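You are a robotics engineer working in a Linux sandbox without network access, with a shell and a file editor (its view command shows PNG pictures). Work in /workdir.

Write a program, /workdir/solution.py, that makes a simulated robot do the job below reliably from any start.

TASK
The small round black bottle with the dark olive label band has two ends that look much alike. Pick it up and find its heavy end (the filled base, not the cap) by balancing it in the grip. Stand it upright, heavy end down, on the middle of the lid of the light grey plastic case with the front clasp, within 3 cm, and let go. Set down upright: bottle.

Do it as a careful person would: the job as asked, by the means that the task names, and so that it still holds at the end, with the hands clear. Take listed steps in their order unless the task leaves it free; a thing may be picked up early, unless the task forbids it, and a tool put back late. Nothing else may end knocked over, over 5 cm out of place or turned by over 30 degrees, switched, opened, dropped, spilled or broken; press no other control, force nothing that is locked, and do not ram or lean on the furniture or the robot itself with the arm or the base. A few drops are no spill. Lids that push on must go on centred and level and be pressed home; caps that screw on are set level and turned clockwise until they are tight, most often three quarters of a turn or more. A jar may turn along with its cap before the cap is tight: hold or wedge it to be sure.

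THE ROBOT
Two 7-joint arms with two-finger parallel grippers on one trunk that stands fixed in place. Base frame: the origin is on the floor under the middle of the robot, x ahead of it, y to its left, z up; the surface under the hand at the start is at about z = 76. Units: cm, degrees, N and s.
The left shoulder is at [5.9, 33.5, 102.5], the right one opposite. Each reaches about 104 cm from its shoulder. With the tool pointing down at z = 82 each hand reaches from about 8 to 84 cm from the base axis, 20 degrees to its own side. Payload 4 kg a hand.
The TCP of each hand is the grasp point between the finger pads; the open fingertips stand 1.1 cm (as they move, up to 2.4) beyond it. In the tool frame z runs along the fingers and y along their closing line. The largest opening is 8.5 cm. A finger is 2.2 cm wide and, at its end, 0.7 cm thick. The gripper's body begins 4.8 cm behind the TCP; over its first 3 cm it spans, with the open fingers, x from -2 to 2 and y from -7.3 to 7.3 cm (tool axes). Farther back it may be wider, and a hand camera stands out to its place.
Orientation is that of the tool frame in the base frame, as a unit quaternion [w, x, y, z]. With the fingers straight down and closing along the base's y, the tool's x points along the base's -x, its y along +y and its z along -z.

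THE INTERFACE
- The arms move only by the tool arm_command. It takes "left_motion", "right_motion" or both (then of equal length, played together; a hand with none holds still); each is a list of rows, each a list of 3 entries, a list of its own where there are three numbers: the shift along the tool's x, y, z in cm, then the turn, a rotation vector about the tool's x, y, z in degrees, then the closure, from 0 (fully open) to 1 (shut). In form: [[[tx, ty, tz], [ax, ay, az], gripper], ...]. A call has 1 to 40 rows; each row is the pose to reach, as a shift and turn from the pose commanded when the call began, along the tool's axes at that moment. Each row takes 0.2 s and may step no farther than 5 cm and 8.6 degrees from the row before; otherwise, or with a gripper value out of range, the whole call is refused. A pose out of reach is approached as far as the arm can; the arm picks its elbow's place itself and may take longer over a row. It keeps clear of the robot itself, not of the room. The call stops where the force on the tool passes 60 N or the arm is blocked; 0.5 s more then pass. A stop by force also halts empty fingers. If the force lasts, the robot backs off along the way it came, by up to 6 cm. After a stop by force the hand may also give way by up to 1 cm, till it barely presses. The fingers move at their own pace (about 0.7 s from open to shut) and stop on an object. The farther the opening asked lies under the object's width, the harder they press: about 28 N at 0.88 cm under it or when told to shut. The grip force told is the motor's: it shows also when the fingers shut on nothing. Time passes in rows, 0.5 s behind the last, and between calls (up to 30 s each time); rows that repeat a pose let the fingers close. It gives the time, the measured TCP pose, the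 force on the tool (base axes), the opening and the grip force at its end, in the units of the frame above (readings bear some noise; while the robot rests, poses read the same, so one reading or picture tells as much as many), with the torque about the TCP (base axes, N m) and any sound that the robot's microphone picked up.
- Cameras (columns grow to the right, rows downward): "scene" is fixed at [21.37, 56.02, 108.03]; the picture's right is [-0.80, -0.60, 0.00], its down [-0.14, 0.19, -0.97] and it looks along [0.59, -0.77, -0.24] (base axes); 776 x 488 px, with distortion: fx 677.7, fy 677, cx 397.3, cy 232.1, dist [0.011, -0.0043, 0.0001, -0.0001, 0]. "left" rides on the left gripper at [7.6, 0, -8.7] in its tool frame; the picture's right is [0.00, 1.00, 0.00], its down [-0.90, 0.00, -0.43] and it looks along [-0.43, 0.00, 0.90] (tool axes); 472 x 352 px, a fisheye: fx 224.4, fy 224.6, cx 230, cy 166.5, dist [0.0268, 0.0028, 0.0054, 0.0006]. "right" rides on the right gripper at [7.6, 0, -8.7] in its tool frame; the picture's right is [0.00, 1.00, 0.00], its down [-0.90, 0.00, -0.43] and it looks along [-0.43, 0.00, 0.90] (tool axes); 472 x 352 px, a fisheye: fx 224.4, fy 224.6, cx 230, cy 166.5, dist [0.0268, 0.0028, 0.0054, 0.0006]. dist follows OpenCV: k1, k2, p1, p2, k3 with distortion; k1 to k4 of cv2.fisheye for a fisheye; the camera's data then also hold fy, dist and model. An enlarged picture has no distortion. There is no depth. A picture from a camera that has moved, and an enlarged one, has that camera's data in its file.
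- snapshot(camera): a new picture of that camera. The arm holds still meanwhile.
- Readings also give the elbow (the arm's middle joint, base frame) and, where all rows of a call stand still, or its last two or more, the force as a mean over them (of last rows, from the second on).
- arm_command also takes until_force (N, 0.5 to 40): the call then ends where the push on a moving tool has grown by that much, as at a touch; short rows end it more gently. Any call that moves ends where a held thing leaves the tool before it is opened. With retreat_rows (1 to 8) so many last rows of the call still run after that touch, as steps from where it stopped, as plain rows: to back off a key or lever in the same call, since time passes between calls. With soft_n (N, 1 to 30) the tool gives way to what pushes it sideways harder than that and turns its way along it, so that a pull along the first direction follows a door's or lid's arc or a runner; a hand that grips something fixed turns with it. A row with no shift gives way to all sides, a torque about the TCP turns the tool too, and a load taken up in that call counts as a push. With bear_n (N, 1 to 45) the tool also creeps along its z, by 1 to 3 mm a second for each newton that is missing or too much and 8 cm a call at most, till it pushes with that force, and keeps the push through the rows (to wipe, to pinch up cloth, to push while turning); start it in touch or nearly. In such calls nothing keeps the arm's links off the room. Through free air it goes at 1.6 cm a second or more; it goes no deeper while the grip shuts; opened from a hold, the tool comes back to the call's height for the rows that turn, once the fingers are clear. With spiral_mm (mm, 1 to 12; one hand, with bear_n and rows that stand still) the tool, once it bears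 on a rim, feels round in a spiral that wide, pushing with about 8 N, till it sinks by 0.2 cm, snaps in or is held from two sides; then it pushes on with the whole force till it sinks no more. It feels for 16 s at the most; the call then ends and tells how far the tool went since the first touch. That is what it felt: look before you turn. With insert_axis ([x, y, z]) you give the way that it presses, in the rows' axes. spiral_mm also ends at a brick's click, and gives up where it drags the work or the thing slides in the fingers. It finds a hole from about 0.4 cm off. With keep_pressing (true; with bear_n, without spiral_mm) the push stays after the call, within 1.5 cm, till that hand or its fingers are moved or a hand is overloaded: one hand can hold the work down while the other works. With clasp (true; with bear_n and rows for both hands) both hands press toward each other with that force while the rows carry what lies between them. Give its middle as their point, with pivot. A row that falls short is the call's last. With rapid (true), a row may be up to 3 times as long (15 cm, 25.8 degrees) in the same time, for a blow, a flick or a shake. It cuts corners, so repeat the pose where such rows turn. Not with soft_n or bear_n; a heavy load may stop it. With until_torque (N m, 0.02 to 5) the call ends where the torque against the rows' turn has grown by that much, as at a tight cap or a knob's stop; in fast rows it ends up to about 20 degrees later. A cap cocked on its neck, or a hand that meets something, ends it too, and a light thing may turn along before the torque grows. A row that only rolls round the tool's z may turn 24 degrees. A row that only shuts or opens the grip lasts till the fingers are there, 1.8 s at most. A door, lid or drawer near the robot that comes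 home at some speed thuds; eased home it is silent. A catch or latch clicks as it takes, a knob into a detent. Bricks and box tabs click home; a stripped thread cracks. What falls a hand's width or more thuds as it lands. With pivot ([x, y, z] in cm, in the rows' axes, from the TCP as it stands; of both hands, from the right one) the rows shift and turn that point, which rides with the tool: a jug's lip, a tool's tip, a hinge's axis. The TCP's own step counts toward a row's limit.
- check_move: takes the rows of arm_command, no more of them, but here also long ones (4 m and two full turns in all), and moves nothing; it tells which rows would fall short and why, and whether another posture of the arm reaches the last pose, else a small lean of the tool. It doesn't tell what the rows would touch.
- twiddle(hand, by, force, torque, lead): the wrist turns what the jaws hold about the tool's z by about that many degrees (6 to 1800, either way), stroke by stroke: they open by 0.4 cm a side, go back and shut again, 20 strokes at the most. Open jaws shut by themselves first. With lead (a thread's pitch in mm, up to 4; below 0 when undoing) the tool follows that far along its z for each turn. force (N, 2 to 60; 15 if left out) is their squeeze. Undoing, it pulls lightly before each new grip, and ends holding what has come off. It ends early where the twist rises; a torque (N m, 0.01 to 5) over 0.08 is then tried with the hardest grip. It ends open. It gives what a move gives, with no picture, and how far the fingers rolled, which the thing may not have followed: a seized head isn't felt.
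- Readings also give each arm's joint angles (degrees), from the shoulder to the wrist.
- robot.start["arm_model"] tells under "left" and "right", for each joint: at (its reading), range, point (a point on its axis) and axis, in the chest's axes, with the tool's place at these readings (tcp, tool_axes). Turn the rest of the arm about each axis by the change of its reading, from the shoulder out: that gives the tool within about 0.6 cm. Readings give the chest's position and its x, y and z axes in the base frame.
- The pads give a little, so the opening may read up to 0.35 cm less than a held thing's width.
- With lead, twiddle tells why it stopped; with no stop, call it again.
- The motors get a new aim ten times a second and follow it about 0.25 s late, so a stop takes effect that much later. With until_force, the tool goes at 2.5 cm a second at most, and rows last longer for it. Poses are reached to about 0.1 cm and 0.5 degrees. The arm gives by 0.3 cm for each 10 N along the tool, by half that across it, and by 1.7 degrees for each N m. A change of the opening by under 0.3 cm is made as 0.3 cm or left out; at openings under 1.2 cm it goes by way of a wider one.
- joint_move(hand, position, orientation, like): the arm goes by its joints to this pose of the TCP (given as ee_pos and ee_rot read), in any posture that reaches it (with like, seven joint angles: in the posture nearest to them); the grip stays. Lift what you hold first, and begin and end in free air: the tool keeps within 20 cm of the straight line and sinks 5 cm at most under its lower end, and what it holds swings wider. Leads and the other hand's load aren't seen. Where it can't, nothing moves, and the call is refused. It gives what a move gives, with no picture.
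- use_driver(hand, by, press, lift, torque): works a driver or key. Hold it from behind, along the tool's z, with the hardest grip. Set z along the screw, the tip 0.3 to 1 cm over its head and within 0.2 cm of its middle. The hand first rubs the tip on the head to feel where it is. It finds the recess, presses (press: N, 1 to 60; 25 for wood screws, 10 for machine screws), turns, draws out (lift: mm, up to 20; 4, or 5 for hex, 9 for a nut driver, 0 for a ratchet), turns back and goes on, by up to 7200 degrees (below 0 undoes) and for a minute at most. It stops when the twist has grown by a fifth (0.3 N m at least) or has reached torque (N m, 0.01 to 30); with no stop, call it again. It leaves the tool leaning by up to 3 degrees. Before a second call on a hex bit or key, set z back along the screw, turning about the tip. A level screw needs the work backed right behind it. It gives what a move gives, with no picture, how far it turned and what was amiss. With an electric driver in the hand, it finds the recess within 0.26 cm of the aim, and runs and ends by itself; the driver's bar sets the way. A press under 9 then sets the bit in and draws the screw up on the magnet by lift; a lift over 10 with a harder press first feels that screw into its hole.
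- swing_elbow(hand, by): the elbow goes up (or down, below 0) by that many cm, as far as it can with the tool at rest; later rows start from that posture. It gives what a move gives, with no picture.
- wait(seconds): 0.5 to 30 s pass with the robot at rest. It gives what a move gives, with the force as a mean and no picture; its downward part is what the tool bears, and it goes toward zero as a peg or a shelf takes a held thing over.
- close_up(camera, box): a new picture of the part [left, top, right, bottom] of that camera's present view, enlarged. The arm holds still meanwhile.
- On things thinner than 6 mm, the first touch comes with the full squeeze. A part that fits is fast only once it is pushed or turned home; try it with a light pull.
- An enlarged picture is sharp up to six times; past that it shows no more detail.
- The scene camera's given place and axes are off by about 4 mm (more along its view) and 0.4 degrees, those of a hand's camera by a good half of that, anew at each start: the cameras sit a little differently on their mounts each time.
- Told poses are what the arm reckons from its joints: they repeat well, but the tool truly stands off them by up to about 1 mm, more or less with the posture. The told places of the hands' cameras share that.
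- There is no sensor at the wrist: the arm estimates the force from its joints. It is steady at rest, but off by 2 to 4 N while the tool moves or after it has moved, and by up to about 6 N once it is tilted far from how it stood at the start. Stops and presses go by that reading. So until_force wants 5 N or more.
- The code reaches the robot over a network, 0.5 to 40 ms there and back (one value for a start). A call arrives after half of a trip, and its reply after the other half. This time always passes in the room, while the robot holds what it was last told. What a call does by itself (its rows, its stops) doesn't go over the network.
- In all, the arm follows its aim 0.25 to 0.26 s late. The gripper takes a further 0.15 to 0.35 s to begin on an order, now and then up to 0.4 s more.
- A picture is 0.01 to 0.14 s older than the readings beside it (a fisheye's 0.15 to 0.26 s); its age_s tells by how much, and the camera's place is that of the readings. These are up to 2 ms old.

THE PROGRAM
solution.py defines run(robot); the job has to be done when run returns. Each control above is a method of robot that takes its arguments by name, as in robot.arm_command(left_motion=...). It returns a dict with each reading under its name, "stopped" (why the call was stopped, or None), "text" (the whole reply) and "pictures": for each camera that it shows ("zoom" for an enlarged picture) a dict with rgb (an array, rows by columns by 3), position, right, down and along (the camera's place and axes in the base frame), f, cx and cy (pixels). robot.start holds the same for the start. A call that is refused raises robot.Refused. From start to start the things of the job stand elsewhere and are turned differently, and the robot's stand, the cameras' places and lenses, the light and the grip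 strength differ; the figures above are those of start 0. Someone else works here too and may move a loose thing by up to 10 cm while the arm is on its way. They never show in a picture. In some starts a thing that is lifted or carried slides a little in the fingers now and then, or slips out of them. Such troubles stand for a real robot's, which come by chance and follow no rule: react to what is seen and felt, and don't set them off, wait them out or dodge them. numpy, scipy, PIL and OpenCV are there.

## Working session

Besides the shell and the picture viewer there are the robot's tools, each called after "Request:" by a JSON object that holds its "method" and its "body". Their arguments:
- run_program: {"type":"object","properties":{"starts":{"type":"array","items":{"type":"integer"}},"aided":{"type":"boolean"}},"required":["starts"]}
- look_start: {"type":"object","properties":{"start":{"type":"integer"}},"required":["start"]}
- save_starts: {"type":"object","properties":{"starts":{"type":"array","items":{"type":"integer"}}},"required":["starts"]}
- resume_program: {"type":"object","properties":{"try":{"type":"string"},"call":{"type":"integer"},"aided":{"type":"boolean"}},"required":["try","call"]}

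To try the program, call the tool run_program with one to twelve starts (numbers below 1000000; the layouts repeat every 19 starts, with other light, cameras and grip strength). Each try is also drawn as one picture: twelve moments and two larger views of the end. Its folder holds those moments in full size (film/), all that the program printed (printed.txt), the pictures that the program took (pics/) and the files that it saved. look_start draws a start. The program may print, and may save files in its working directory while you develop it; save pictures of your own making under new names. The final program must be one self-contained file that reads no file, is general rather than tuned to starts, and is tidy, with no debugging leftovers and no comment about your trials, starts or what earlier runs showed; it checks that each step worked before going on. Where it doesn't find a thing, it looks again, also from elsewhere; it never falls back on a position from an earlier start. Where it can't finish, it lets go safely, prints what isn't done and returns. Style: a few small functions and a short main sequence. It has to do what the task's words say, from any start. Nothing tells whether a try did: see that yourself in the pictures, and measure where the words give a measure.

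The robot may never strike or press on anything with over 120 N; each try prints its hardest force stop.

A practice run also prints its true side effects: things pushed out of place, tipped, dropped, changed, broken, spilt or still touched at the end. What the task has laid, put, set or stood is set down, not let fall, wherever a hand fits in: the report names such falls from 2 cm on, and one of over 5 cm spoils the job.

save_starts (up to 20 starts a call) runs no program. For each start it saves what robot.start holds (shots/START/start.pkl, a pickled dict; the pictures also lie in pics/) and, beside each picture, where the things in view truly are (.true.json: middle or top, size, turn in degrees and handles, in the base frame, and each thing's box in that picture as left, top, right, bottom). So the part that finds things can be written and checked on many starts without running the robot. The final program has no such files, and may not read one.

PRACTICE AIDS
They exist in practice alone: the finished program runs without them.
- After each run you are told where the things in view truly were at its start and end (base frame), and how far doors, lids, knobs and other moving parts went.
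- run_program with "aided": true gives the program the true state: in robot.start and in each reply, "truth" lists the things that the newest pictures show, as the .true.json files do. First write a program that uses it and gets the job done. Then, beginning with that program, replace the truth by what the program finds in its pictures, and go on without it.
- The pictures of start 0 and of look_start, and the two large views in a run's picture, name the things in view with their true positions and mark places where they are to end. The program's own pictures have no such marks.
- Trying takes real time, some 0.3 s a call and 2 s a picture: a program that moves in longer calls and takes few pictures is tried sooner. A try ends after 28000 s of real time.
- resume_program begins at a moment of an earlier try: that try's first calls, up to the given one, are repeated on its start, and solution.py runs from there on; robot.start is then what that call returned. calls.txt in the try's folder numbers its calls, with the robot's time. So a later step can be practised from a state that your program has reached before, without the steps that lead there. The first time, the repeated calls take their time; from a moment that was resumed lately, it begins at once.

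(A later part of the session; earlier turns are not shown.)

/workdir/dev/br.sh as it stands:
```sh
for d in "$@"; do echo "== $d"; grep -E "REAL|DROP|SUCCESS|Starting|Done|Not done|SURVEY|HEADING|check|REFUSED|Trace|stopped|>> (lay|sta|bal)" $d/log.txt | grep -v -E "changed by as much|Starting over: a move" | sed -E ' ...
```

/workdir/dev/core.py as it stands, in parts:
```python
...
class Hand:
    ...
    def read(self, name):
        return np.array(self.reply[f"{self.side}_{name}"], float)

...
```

Request:
{"method": "run_program", "body": {"starts": [60,63,57,52], "aided": true}}

```text
start 60: the program ran to its end; ended at 790 s after 773 calls; force stops 0; side effects: none; picture: runs/037_start60/film.png
truly, at the start (base frame, cm): flux bottle middle [63.1, -6.6, 77.6], turned -93.0 degrees; socket set case middle [67.4, 14.6, 78.0], turned -63.0 degrees; flux bottle cap middle [61.5, -6.5, 77.7], turned -93.0 degrees; desk display middle [72.0, -7.0, 81.0], turned -91.0 degrees; loyalty card middle [82.4, 31.4, 76.0], turned -101.0 degrees
truly, at the end (base frame, cm): flux bottle middle [67.7, 14.6, 82.0], turned -156.0 degrees; socket set case middle [67.4, 14.8, 78.0], turned -65.0 degrees; desk display middle [72.1, -7.0, 81.0], turned -91.0 degrees; flux bottle cap middle [67.7, 14.6, 83.6], turned -156.0 degrees; extension cord middle [82.0, -15.3, 76.4]; extension cord middle [86.0, -1.7, 76.6]; black patch cable middle [78.3, 54.1, 76.3]; loyalty card middle [82.4, 31.4, 76.0], turned -101.0 degrees; screw bag middle [84.5, 13.9, 76.5], its own corners [[79.8, 12.5, 76.4], [85.9, 9.2, 76.4], [89.0, 15.1, 76.6], [83.1, 18.3, 76.6]], 100% lying open; mounting screw middle [84.7, 13.7, 76.3], turned 13.0 degrees; mounting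 screw middle [84.3, 14.7, 76.3], turned 6.0 degrees; mounting screw middle [85.2, 12.8, 76.3], turned 18.0 degrees
truly, parts that move: near clamp screw turns from 720 (shut) to 0 (open) degrees: 0 at the start, 0 to 0 on the way, 0 at the end; wire stripper handle turns from 0 (shut) to 18 (open) degrees: 0 at the start, 0 to 0 on the way, 0 at the end; clamp strap slides from 2 (shut) to 0 (open) mm: 0.1 at the start, 0.1 to 0.1 on the way, 0.1 at the end; far clamp screw turns from 720 (shut) to 0 (open) degrees: 0 at the start, 0 to 0 on the way, 0 at the end; white dimmer knob turns from 0 (shut) to 300 (open) degrees: 0 at the start, 0 to 0 on the way, 0 at the end; first plate screw turns from 1080 (shut) to 0 (open) degrees: 1080 at the start, 1080 to 1080 on the way, 1080 at the end; second plate screw turns from 1080 (shut) to 0 (open) degrees: 1080 at the start, 1080 to 1080 on the way, 1080 at the end

start 63: the program ran to its end; ended at 974 s after 958 calls; force stops 0; side effects: none; picture: runs/037_start63/film.png
truly, at the start (base frame, cm): flux bottle middle [68.1, -16.6, 77.6], turned -93.0 degrees; socket set case middle [68.1, 4.6, 78.0], turned 128.0 degrees; flux bottle cap middle [66.5, -16.5, 77.7], turned -93.0 degrees; desk display middle [77.0, -17.0, 81.0], turned -91.0 degrees
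truly, at the end (base frame, cm): flux bottle middle [68.4, 4.3, 82.0], turned -156.0 degrees; socket set case middle [68.1, 4.6, 78.0], turned 128.0 degrees; flux bottle cap middle [68.4, 4.3, 83.6], turned -156.0 degrees; desk display middle [77.0, -17.0, 81.0], turned -91.0 degrees; black patch cable middle [83.3, 44.1, 76.3]
truly, parts that move: wire stripper handle turns from 0 (shut) to 18 (open) degrees: 0 at the start, 0 to 0 on the way, 0 at the end; spinner wheel turns from 0 (shut) to 360 (open) degrees: -0 at the start, -0 to -0 on the way, -0 at the end; clamp strap slides from 2 (shut) to 0 (open) mm: 0.1 at the start, 0.1 to 0.1 on the way, 0.1 at the end; near clamp screw turns from 720 (shut) to 0 (open) degrees: 0 at the start, 0 to 0 on the way, 0 at the end; white dimmer knob turns from 0 (shut) to 300 (open) degrees: 0 at the start, 0 to 0 on the way, 0 at the end; far clamp screw turns from 720 (shut) to 0 (open) degrees: 0 at the start, 0 to 0 on the way, 0 at the end; second plate screw turns from 1080 (shut) to 0 (open) degrees: 1080 at the start, 1080 to 1080 on the way, 1080 at the end; first plate screw turns from 1080 (shut) to 0 (open) degrees: 1080 at the start, 1080 to 1080 on the way, 1080 at the end

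start 57: the program ran to its end; ended at 709 s after 732 calls; force stops 0; side effects: none; picture: runs/037_start57/film.png
truly, at the start (base frame, cm): flux bottle middle [68.1, -6.6, 77.6], turned -93.0 degrees; socket set case middle [72.8, 14.0, 78.0], turned -79.0 degrees; flux bottle cap middle [66.5, -6.5, 77.7], turned -93.0 degrees; desk display middle [77.0, -7.0, 81.0], turned -91.0 degrees; loyalty card middle [87.4, 31.4, 76.0], turned -101.0 degrees; black patch cable middle [83.3, 54.1, 76.3]; second plate screw middle [93.6, 26.7, 80.6], turned to 1080.0 degrees (shut 1080.0, open 0.0); plastic vial middle [91.3, 40.8, 76.4], turned -86.0 degrees; white dimmer knob middle [94.2, 22.6, 81.4], turned to 0.0 degrees (shut 0.0, open 300.0); mounting screw middle [89.3, 14.7, 76.3], turned 6.0 degrees; white dimmer middle [94.2, 22.6, 79.3], turned -82.0 degrees; extension cord middle [87.0, -15.3, 76.4]; screw bag middle [89.5, 13.9, 76.5], its own corners [[84.8, 12.5, 76.5], [90.9, 9.2, 76.4], [94.0, 15.1, 76.5], [88.1, 18.3, 76.6]], 100% lying open; mounting screw middle [89.7, 13.7, 76.3], turned 13.0 degrees; white metal box middle [94.3, 21.8, 78.0], turned -82.0 degrees; mounting screw middle [90.2, 12.8, 76.2], turned 18.0 degrees
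truly, at the end (base frame, cm): flux bottle middle [72.5, 14.0, 82.0], turned 163.0 degrees; socket set case middle [72.8, 14.0, 78.0], turned -79.0 degrees; flux bottle cap middle [72.5, 14.0, 83.6], turned 163.0 degrees; desk display middle [77.1, -7.0, 81.0], turned -91.0 degrees; extension cord middle [87.0, -15.3, 76.4]
truly, parts that move: second plate screw turns from 1080 (shut) to 0 (open) degrees: 1080 at the start, 1080 to 1080 on the way, 1080 at the end; white dimmer knob turns from 0 (shut) to 300 (open) degrees: 0 at the start, 0 to 0 on the way, -0 at the end; wire stripper handle turns from 0 (shut) to 18 (open) degrees: 0 at the start, 0 to 0 on the way, 0 at the end; spinner wheel turns from 0 (shut) to 360 (open) degrees: -0 at the start, -0 to -0 on the way, -0 at the end; clamp strap slides from 2 (shut) to 0 (open) mm: 0.1 at the start, 0.1 to 0.1 on the way, 0.1 at the end; near clamp screw turns from 720 (shut) to 0 (open) degrees: 0 at the start, 0 to 0 on the way, 0 at the end; first plate screw turns from 1080 (shut) to 0 (open) degrees: 1080 at the start, 1080 to 1080 on the way, 1080 at the end; far clamp screw turns from 720 (shut) to 0 (open) degrees: 0 at the start, 0 to 0 on the way, 0 at the end

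start 52: the program ran to its end; ended at 938 s after 892 calls; force stops 0; side effects: none; picture: runs/037_start52/film.png
truly, at the start (base frame, cm): flux bottle middle [73.1, -11.6, 77.6], turned -93.0 degrees; socket set case middle [74.5, 10.5, 78.0], turned 10.0 degrees; flux bottle cap middle [71.5, -11.5, 77.7], turned -93.0 degrees; desk display middle [82.0, -12.0, 81.0], turned -91.0 degrees; loyalty card middle [92.4, 26.4, 76.0], turned -101.0 degrees; black patch cable middle [88.3, 49.1, 76.3]
truly, at the end (base frame, cm): flux bottle middle [74.8, 11.3, 82.0], turned -152.0 degrees; socket set case middle [74.8, 11.4, 78.0], turned 5.0 degrees; flux bottle cap middle [74.8, 11.3, 83.6], turned -152.0 degrees; desk display middle [82.0, -12.0, 81.0], turned -91.0 degrees
truly, parts that move: wire stripper handle turns from 0 (shut) to 18 (open) degrees: 0 at the start, 0 to 0 on the way, 0 at the end; spinner wheel turns from 0 (shut) to 360 (open) degrees: -0 at the start, -0 to -0 on the way, -0 at the end; white dimmer knob turns from 0 (shut) to 300 (open) degrees: 0 at the start, 0 to 0 on the way, 0 at the end; clamp strap slides from 2 (shut) to 0 (open) mm: 0.1 at the start, 0.1 to 0.1 on the way, 0.1 at the end; near clamp screw turns from 720 (shut) to 0 (open) degrees: 0 at the start, 0 to 0 on the way, 0 at the end; far clamp screw turns from 720 (shut) to 0 (open) degrees: 0 at the start, 0 to 0 on the way, 0 at the end; second plate screw turns from 1080 (shut) to 0 (open) degrees: 1080 at the start, 1080 to 1080 on the way, 1080 at the end; first plate screw turns from 1080 (shut) to 0 (open) degrees: 1080 at the start, 1080 to 1080 on the way, 1080 at the end
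```

```bash
cd /workdir; cp dev/core.py solution.py; sed -i 's/REAL|DROP/REAL|DROP|SUCCESS/; s/| cut -c1-110/| sed -E "s\/.*(DROP [0-9]).*\/@\\\\1\/; s\/.*SUCCESS.*\/@OK\/" | cut -c1-110/' dev/br.sh; bash dev/br.sh runs/037_* | grep -v ": test"
```

```text
== runs/037_start52

[25] S 0.41 5 [ 72.9 -11.58 77.64 -3. -1. ]
[34] S 0.41 5 [ 72.9 -11.58 77.64 -3. -1. ] DROP 1
[72] S 0.6 5 [ 74.31 -2.02 77.7 -119. 0. ] H61 lay
[120] S 0.48 5 [ 69.14 -12.85 77.64 -96. -1. ] H-7 lay
[168] S 0.45 5 [ 69.15 -12.91 77.64 -6. -1. ] H-7 sta
[218] S 0.58 5 [ 74.5 10.4 82.2 45. -90. ] OK DROP 2
[261] S 0.51 5 [ 74.8 4.1 78.2 -28. -90. ] H49 sta
[304] S 0.51 5 [ 74.8 4.1 78.2 -28. -90. ] H69 sta
[345] S 0.51 5 [ 74.8 4.1 78.2 -28. -90. ] H89 sta
[357] check: right hand would fall short: row 14, 15, 16, 17, 18, 19, 20 (row 14: joint 7 at its end (1 is 
[370] S 0.5 5 [ 74.8 4.1 78.2 -28. -90. ] H29 sta
[411] S 0.5 5 [ 74.8 4.1 78.2 -28. -90. ] H49 sta
[454] S 0.5 5 [ 74.8 4.1 78.2 -28. -90. ] H9 sta
[493] S 0.51 5 [ 74.8 4.1 78.2 -28. -90. ] H69 sta
[544] S 0.6 5 [ 74.8 11.4 82.2 -64. -90. ] OK DROP 3
[586] S 0.54 5 [ 70.17 0.36 77.7 -98. 0. ] H-9 lay
[637] S 0.46 5 [ 69.15 -13.04 77.64 -4. -1. ] H-8 sta
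[698] S 0.49 5 [ 75. 11.1 82.2 110. -90. ] OK DROP 4
[740] S 0.48 5 [ 74.84 -13.1 77.7 96. 0. ] H7 lay
[783] S 0.54 5 [ 69.15 -12.85 77.69 42. -1. ] H43 sta
[834] S 0.59 5 [ 74.9 11.2 82.2 -13. -90. ] OK DROP 5
[878] S 0.53 5 [ 70. -11. 78.2 -76. -90. ] H19 sta
[934] S 0.59 5 [ 74.8 11.3 82.2 -62. -90. ] OK
[934] Done: the bottle stands on its heavy end in the middle of the lid.
== runs/037_start57

[24] S 0.37 5 [67.9 -6.58 77.64 -3. -1. ]
[33] S 0.37 5 [67.9 -6.58 77.64 -3. -1. ] DROP 1 SLIP SLIP
[61] S 0.5 5 [ 69.6 -6.7 78.2 9. -90. ] H23 sta
[116] S 0.5 5 [ 72.3 13.8 82.2 22. -90. ] OK DROP 2
[156] S 0.51 5 [72.51 -0.8 77.7 94. 0. ] H4 lay
[200] S 0.46 5 [64.26 -8.06 77.69 47. -1. ] H48 sta SLIP
[242] S 0.44 5 [ 64.8 -9.2 78.2 160. -90. ] H22 sta
[295] S 0.5 5 [ 72.4 13.9 82.2 173. -90. ] OK DROP 3
[338] S 0.41 5 [69.47 -6.11 77.7 98. 0. ] H9 lay
[379] S 0.48 5 [64.27 -8.08 77.64 45. -1. ] H49 sta
[429] S 0.52 5 [ 72.7 14. 82.2 139. -90. ] OK DROP 4
[471] S 0.48 5 [ 67.8 -2.2 78.2 30. -90. ] H27 sta
[524] S 0.5 5 [ 72.4 13.8 82.2 47. -90. ] OK DROP 5
[566] S 0.48 5 [71.86 -6.52 77.7 75. 0. ] H-16 lay
[608] S 0.47 5 [64.14 -8.1 77.69 49. -1. ] H48 sta SLIP
[651] S 0.49 5 [ 69. -0.7 78.2 -118. -90. ] H27 sta
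[705] S 0.51 5 [ 72.5 14. 82.2 -107. -90. ] OK
[705] Done: the bottle stands on its heavy end in the middle of the lid.
== runs/037_start60

[23] S 0.45 5 [62.9 -6.58 77.64 -3. -1. ]
[33] S 0.45 5 [62.9 -6.58 77.64 -3. -1. ] DROP 1
[72] S 0.46 5 [ 60.75 9.01 77.7 -24. 0. ] H66 lay
[124] S 0.49 5 [59.4 -8.47 77.64 3. -1. ] H-1 sta
[176] S 0.51 5 [ 67.4 14.2 82.2 114. -90. ] OK DROP 2
[220] S 0.44 5 [ 61.2 6.3 78.2 25. -90. ] H36 sta
[274] S 0.49 5 [ 67.8 14.2 82.2 27. -90. ] OK DROP 3
[322] S 0.47 5 [ 64.4 2.2 78.2 -2. -90. ] H31 sta
[377] S 0.48 5 [ 67.5 14.1 82.2 5. -90. ] OK DROP 4
[417] S 0.48 5 [ 78.72 15.85 77.7 -166. 0. ] H16 lay
[466] S 0.48 5 [ 59.3 -8.4 77.69 -90. -1. ] H1 lay
[513] S 0.49 5 [59.4 -8.45 77.69 0. -1. ] H0 sta SLIP
[550] S 0.48 5 [63.43 -8.9 77.7 92. 0. ] H3 lay
[592] S 0.52 5 [59.31 -8.36 77.64 47. -1. ] H49 sta
[643] S 0.49 5 [ 67.7 14.3 82.2 141. -90. ] OK DROP 5 SLIP SLIP
[684] S 0.52 5 [ 67.76 3.11 77.7 -99. 0. ] H-11 lay
[734] S 0.48 5 [59.4 -8.32 77.64 3. -1. ] H-1 sta
[785] S 0.49 5 [ 67.7 14.6 82.2 -66. -90. ] OK
[785] Done: the bottle stands on its heavy end in the middle of the lid.
== runs/037_start63

[23] S 0.44 5 [ 67.9 -16.58 77.64 -3. -1. ]
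[33] S 0.45 5 [ 67.9 -16.58 77.64 -3. -1. ] DROP 1 SLIP SLIP
[62] S 0.46 5 [ 68.2 -16.64 77.64 -4. -1. ] H-5 sta
[114] S 0.49 5 [ 68.1 4.2 82.2 -136. -90. ] OK DROP 2
[163] S 0.63 10 [ 65.4 -10.22 77.7 -120. 0. ] H61 lay
[210] S 0.44 5 [ 64.25 -17.69 77.7 -100. 0. ] H-10 lay
[257] S 0.45 5 [ 64.34 -17.52 77.64 -12. -1. ] H-10 sta SLIP
[302] S 0.33 5 [ 64.78 -10.08 77.7 -117. 0. ] err 0.70 1 H-28 lay
[352] S 0.45 5 [ 64.24 -17.65 77.69 -10. -1. ] H-10 sta SLIP
[389] S 0.48 5 [ 66.3 -19.9 77.64 90. -1. ] H0 lay
[431] S 0.47 5 [ 64.21 -17.51 77.64 40. -1. ] H39 sta SLIP
[476] S 0.49 5 [ 65.8 -7.5 78.2 -156. -90. ] H23 sta
[530] S 0.47 5 [ 68.4 4.4 82.2 -148. -90. ] OK DROP 3
[576] S 0.51 5 [ 66. -10.7 78.2 -163. -90. ] H21 sta SLIP
[622] S 0.48 5 [ 65.8 -5.8 78.2 -167. -90. ] H25 sta
[676] S 0.45 5 [ 68.4 4.4 82.2 -157. -90. ] OK DROP 4
[717] S 0.46 5 [ 68.93 -9. 77.7 -92. 0. ] H0 lay
[767] S 0.44 5 [ 64.28 -17.43 77.64 -13. -1. ] H80 lay
[816] S 0.44 5 [ 64.23 -17.68 77.64 -13. -1. ] H-10 sta
[869] S 0.46 5 [ 68. 4.3 82.2 -45. -90. ] OK DROP 5 SLIP SLIP
[913] S 0.47 5 [ 66.7 -7. 78.2 -72. -90. ] H24 sta
[969] S 0.46 5 [ 68.4 4.3 82.2 -66. -90. ] OK
[969] Done: the bottle stands on its heavy end in the middle of the lid.
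```

```bash
cd /workdir; sed -n '38,160p' dev/core.py; sed -n '/^# -* handling/,/^# -* balancing/p' dev/core.py; sed -n '/^def run/,$p' dev/core.py
```

```text
class Trouble(Exception):
    """A step did not work out."""


def unit(vectors):
    return vectors / norm(vectors, axis=-1, keepdims=True)


def direction(azimuth, elevation=0.0):
    a, e = np.broadcast_arrays(np.radians(azimuth), np.radians(elevation))
    return np.stack([np.cos(e) * np.cos(a), np.cos(e) * np.sin(a), np.sin(e)], -1)


def wrap(angle, period=360):
    return (angle + period / 2) % period - period / 2


def grid(*ranges):
    return np.stack(np.meshgrid(*ranges), -1).reshape(-1, len(ranges))


def turn_of(attitude):
    heading, lean, roll = attitude
    return Rotation.from_euler("ZYZ", [heading, 180 - lean, roll], degrees=True)


def attitude_of(turn, near):
    heading, tilt, roll = turn.as_euler("ZYZ", degrees=True)
    return near + wrap([heading, 180 - tilt, roll] - near)


# ---------------------------------------------------------------- the arm

class Hand:
    """One arm with its gripper and camera; place and turn are the pose last commanded."""

    def __init__(self, robot, side):
        self.robot, self.side, self.reply = robot, side, robot.start
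        self.place, self.turn = self.measured()
        self.attitude, self.closure, self.camera_error = np.zeros(3), OPEN, np.zeros(3)

    def read(self, name):
        return np.array(self.reply[f"{self.side}_{name}"], float)

    def measured(self):
        return self.read("ee_pos"), Rotation.from_quat(np.roll(self.read("ee_rot"), -1))

    def holds(self):
        return self.closure > AJAR and self.read("width") > 2.5

    def command(self, rows, **limits):
        try:
            self.reply = self.robot.arm_command(**{f"{self.side}_motion": rows}, **limits)
        except self.robot.Refused as refusal:
            return f"refused: {refusal}"
        if self.reply["stopped"]:
            self.place, self.turn = self.measured()
        return self.reply["stopped"]

    def fingers(self, closure):
        self.closure = closure
        self.command([[[0, 0, 0], [0, 0, 0], closure]])

    def squeeze(self):
        readings = [self.read("grip_force")]
        for _ in range(2):
            self.reply = self.robot.wait(seconds=0.5)
            readings.append(self.read("grip_force"))
        return np.mean(readings)

    def glide(self, place, attitude=None, step=3.0, **limits):
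        """Go straight to a pose. Return why the arm stopped short, or None."""
        start, goal = np.r_[self.place, self.attitude], np.r_[place, self.attitude if attitude is None else attitude]
        change = abs(goal - start)
        count = int(max(norm(change[:3]) / step, change[3:].sum() / (7 if change[:5].any() else 21))) + 1
        path = np.linspace(start, goal, count + 1)[[*range(1, count + 1), -1]]
        for part in np.array_split(path, len(path) // 24 + 1):
            back = self.turn.inv()
            rows = [[back.apply(pose[:3] - self.place).tolist(),
                     (back * turn_of(pose[3:])).as_rotvec(degrees=True).tolist(), self.closure] for pose in part]
            if "every row is in reach" not in self.robot.check_move(**{f"{self.side}_motion": rows})["text"]:
                return "the pose is out of reach"
            stopped = self.command(rows, **limits)
            if stopped:
                self.attitude = attitude_of(self.turn, near=part[:, 3:].mean(0))
                return stopped
            self.place, self.attitude, self.turn = part[-1, :3], part[-1, 3:], turn_of(part[-1, 3:])
        return None

    def move(self, place, attitude=None, step=3.0, **limits):
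        stopped = self.glide(place, attitude, step, **limits)
        if stopped:
            raise Trouble(f"a move ended early ({stopped})")

    def travel(self, place, attitude):
        """Rise into free air and go to a pose there by the joints, which also restores the arm's posture."""
        self.glide(np.r_[self.place[:2], max(self.place[2], 97)])
        pose = {"position": list(place), "orientation": np.roll(turn_of(attitude).as_quat(), 1).tolist()}
        try:
            self.reply = self.robot.joint_move(hand=self.side, like=POSTURES[self.side], **pose)
        except self.robot.Refused:
            self.glide(place, attitude)
        else:
            (self.place, self.turn), self.attitude = self.measured(), np.array(attitude)

    def look(self):
        picture = self.robot.snapshot(camera=self.side)["pictures"][self.side]
        return View(picture, self.turn.apply(self.camera_error))

    def look_at(self, place, radius=5.0):
        """An enlarged picture of what lies round a place."""
        view = self.look()
        size = np.array(view.log.shape[1::-1])
        half = np.clip(radius * view.data["f"] / norm(place - view.eye), 40, size.min() / 2)
        middle = np.clip(view.pixels(place), half, size - half)
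        box = np.r_[middle - half, middle + half].astype(int).tolist()
        picture = self.robot.close_up(camera=self.side, box=box)["pictures"]["zoom"]
        return View(picture, self.turn.apply(self.camera_error))


# ---------------------------------------------------------------- seeing

# ---------------------------------------------------------------- handling

def stands(bottle):
    return abs(bottle[4]) > 45


def ahead(place):
    """The heading straight away from the right shoulder, at which the arm has most play."""
    x, y = place[:2] - SHOULDER
    return np.degrees(np.arctan2(y, x))


def far_end(bottle, heading):
    """Which end of the bottle points along a heading: 1 or -1, or 0 if it stands or lies across."""
    return round(direction(*bottle[3:]) @ direction(heading))


def free_spot(spot, bottle, case):
    """The place for turning the bottle over: just short of where it first lay, and well away from the case."""
    away = (bottle[:2] - 4 * direction(ahead(bottle))[:2] if spot is None else spot) - case[:2]
    return case[:2] + max(norm(away), 17) * unit(away)


def same_pose(bottle, other):
    return norm(bottle[:3] - other[:3]) < 1.5 and direction(*bottle[3:]) @ direction(*other[3:]) > 0.9


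def choose_heading(bottle, view, heavy, spent):
    """The heading to grip from: a handy one that leaves room for the hand and is not yet spent on this pose."""
    def cost(heading):
        swerve = abs(heading - ahead(bottle))
        under_hand = np.r_[bottle[:2], TABLE] + FOOTPRINT @ direction(heading + np.array([0, 90]))
        in_the_way = cluttered(view, under_hand) & (bottle[2] < LID)
        repeats = sum(same_pose(bottle, pose) and abs(used - heading) < 15 for pose, used in spent)
        direct = far_end(bottle, heading) in ([heavy] if heavy else [1, -1])
        return (swerve + 3 * max(swerve - 90, 0) + 70 * in_the_way[:4].sum() + 25 * in_the_way[4:].sum()
                + 50 * repeats - 25 * direct)

    turns = np.arange(-60, 61, 20) if stands(bottle) else wrap(bottle[3] + np.arange(0, 360, 90) - ahead(bottle))
    return min(ahead(bottle) + turns, key=cost)


def facing(bottle, heading):
    """The attitude to grip with, squared up to a lying bottle."""
    return (heading, LEAN, 0) if stands(bottle) else (heading + wrap(bottle[3] - heading, 90), LEAN, 180)


def seat_at(place, attitude, seat=SEAT):
    return place[:3] - turn_of(attitude).apply(seat)


def hover(hand, bottle, heading):
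    """Come down over the bottle in stages, looking on the way. Return its pose."""
    hand.fingers(HALF_OPEN)
    for height, limits in ((CLEAR_HEIGHT - bottle[2], {}), (4.5, {"until_force": 12})):
        attitude = facing(bottle, heading)
        hand.move(seat_at(bottle, attitude) + height * UP, attitude, **limits)
        bottle = look_again(hand, bottle)
    return bottle


def carry(hand, place, attitude=None, seat=SEAT, step=3.0):
    attitude = hand.attitude if attitude is None else attitude
    hand.move(seat_at(place, attitude, seat), attitude, step)
    if not hand.holds():
        raise Trouble("the bottle is not in the fingers")


def pick_up(hand, bottle, heading, height):
    bottle = hover(hand, bottle, heading)
    attitude = facing(bottle, heading)
    hand.move(seat_at(bottle, attitude), attitude, step=0.5, until_force=12)
    hand.fingers(SHUT)
    carry(hand, np.r_[bottle[:2], height], step=1.0)


def turn_over(hand, bottle, heading, spot, attitude):
    """Take the bottle to the free spot and turn the hand there.

    Half a roll of the leaning hand brings a lying bottle's far end to the bottom, and the other way round.
    """
    unrolled = (*attitude[:2], facing(bottle, heading)[2])
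    if norm(bottle[:2] - spot) < 6:
        pick_up(hand, bottle, heading, ROLL_HEIGHT)
    else:
        height = CARRY_HEIGHT - (0 if stands(bottle) else HALF_LENGTH - RADIUS)
        pick_up(hand, bottle, heading, height)
        carry(hand, np.r_[spot[0], bottle[1], height])
        carry(hand, np.r_[spot, height], unrolled)
    carry(hand, np.r_[spot, ROLL_HEIGHT], unrolled)
    hand.move(hand.place, attitude)


def set_down(hand):
    """Lower what is held until it rests, then open and rise clear."""
    for _ in range(4):
        height = hand.place[2]
        if hand.holds():
            hand.glide(np.r_[hand.place[:2], TABLE + 2], step=0.12, until_force=6)
        if height - hand.place[2] < 0.2:
            break
    hand.fingers(HALF_OPEN)
    hand.glide(np.r_[hand.place[:2], max(hand.place[2], CLEAR_HEIGHT)], step=1.5)


def lay_out(hand, bottle, heading, heavy, spot):
    """Lay the bottle on the free spot, turned as far as the arm can toward having its heavy end away from it."""
    turn = 0 if stands(bottle) else np.clip(wrap(heading - bottle[3] - 180 * (heavy < 0)), -65, 65)
    turn_over(hand, bottle, heading, spot, (ahead(spot) + turn, LEAN, 180))
    set_down(hand)


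def stand_on_lid(hand, watcher, bottle, heading, heavy, spot, case):
    """Bring the bottle upright over the lid's edge, then over its middle, looking at both before each leg."""
    watcher.glide(np.r_[case[:2], LEFT_REST[2]] - 25 * direction(WATCHING[0]), WATCHING)
    attitude = ahead(case), LEAN, 0
    if stands(bottle):
        pick_up(hand, bottle, heading, CARRY_HEIGHT)
    else:
        turn_over(hand, bottle, heading, spot, attitude)
    for _ in range(4):
        case = case_near(watcher.look(), case, 11, 0.3)
        if case is None:
            break
        seat = look_in_hand(hand, heavy)
        here = np.r_[(hand.place + hand.turn.apply(seat))[:2], CARRY_HEIGHT]
        if abs(seat_at(here, hand.attitude, seat)[2] - hand.place[2]) > 0.3:
            carry(hand, here, seat=seat)
        way = np.r_[case[:2], CARRY_HEIGHT] - here
        if norm(way) < 6:
            carry(hand, here + way, attitude, seat)
            return set_down(hand)
        carry(hand, here + way - 4 * unit(way), attitude, seat)
    raise Trouble("the case is no longer where it was")


# ---------------------------------------------------------------- balancing
def run(robot):
    hand, watcher = Hand(robot, "right"), Hand(robot, "left")
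    watcher.travel(LEFT_REST, WATCHING)
    hand.travel(LOOKOUTS[0], LOOKING)
    calibrate(hand)
    pinches, spent, spot = [], [], None
    for _ in range(ROUNDS):
        bottle = heading = None
        try:
            watcher.glide(LEFT_REST, WATCHING)
            bottle, case, view = survey(hand)
            spot = free_spot(spot, bottle, case)
            heavy, _ = judge(pinches)
            upright = heavy * bottle[4] < -45
            if upright and norm(bottle[:2] - case[:2]) < 2:
                print("Done: the bottle stands on its heavy end in the middle of the lid.")
                return
            heading = choose_heading(bottle, view, heavy, spent)
            if far_end(bottle, heading) and not heavy:
                balance(hand, bottle, heading, pinches)
            elif upright or far_end(bottle, heading) * heavy > 0:
                stand_on_lid(hand, watcher, bottle, heading, heavy, spot, case)
            else:
                lay_out(hand, bottle, heading, heavy, spot)
                spent.append((bottle, heading))
        except (Trouble, robot.Refused) as trouble:
            print(f"Starting over: {trouble}.")
            if heading is not None:
                spent.append((bottle, heading))
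            set_down(hand)
    undone = "the bottle" if judge(pinches)[0] else "the heavy end is not found, and the bottle"
    print(f"Not done: {undone} is not seen to stand upright in the middle of the lid.")
```

```bash
cd /workdir/dev; python - <<'E'
s=open('core.py').read()
a='''    pinches, spent, spot = [], [], None
'''
assert s.count(a)==1
s=s.replace(a,'''    pinches, spent, spot = [], [], None         # spent: the (pose, heading)s already gripped from in vain or to turn
''')
open('core.py','w').write(s)
E
awk 'length>120{print FNR": "length}' core.py; cp core.py ../solution.py; cp core.py final_v2.py; python -c "import ast;ast.parse(open('../solution.py').read())"; grep -n -E "truth|open\(|pickle" ../solution.py
```

```text
(no output)
```

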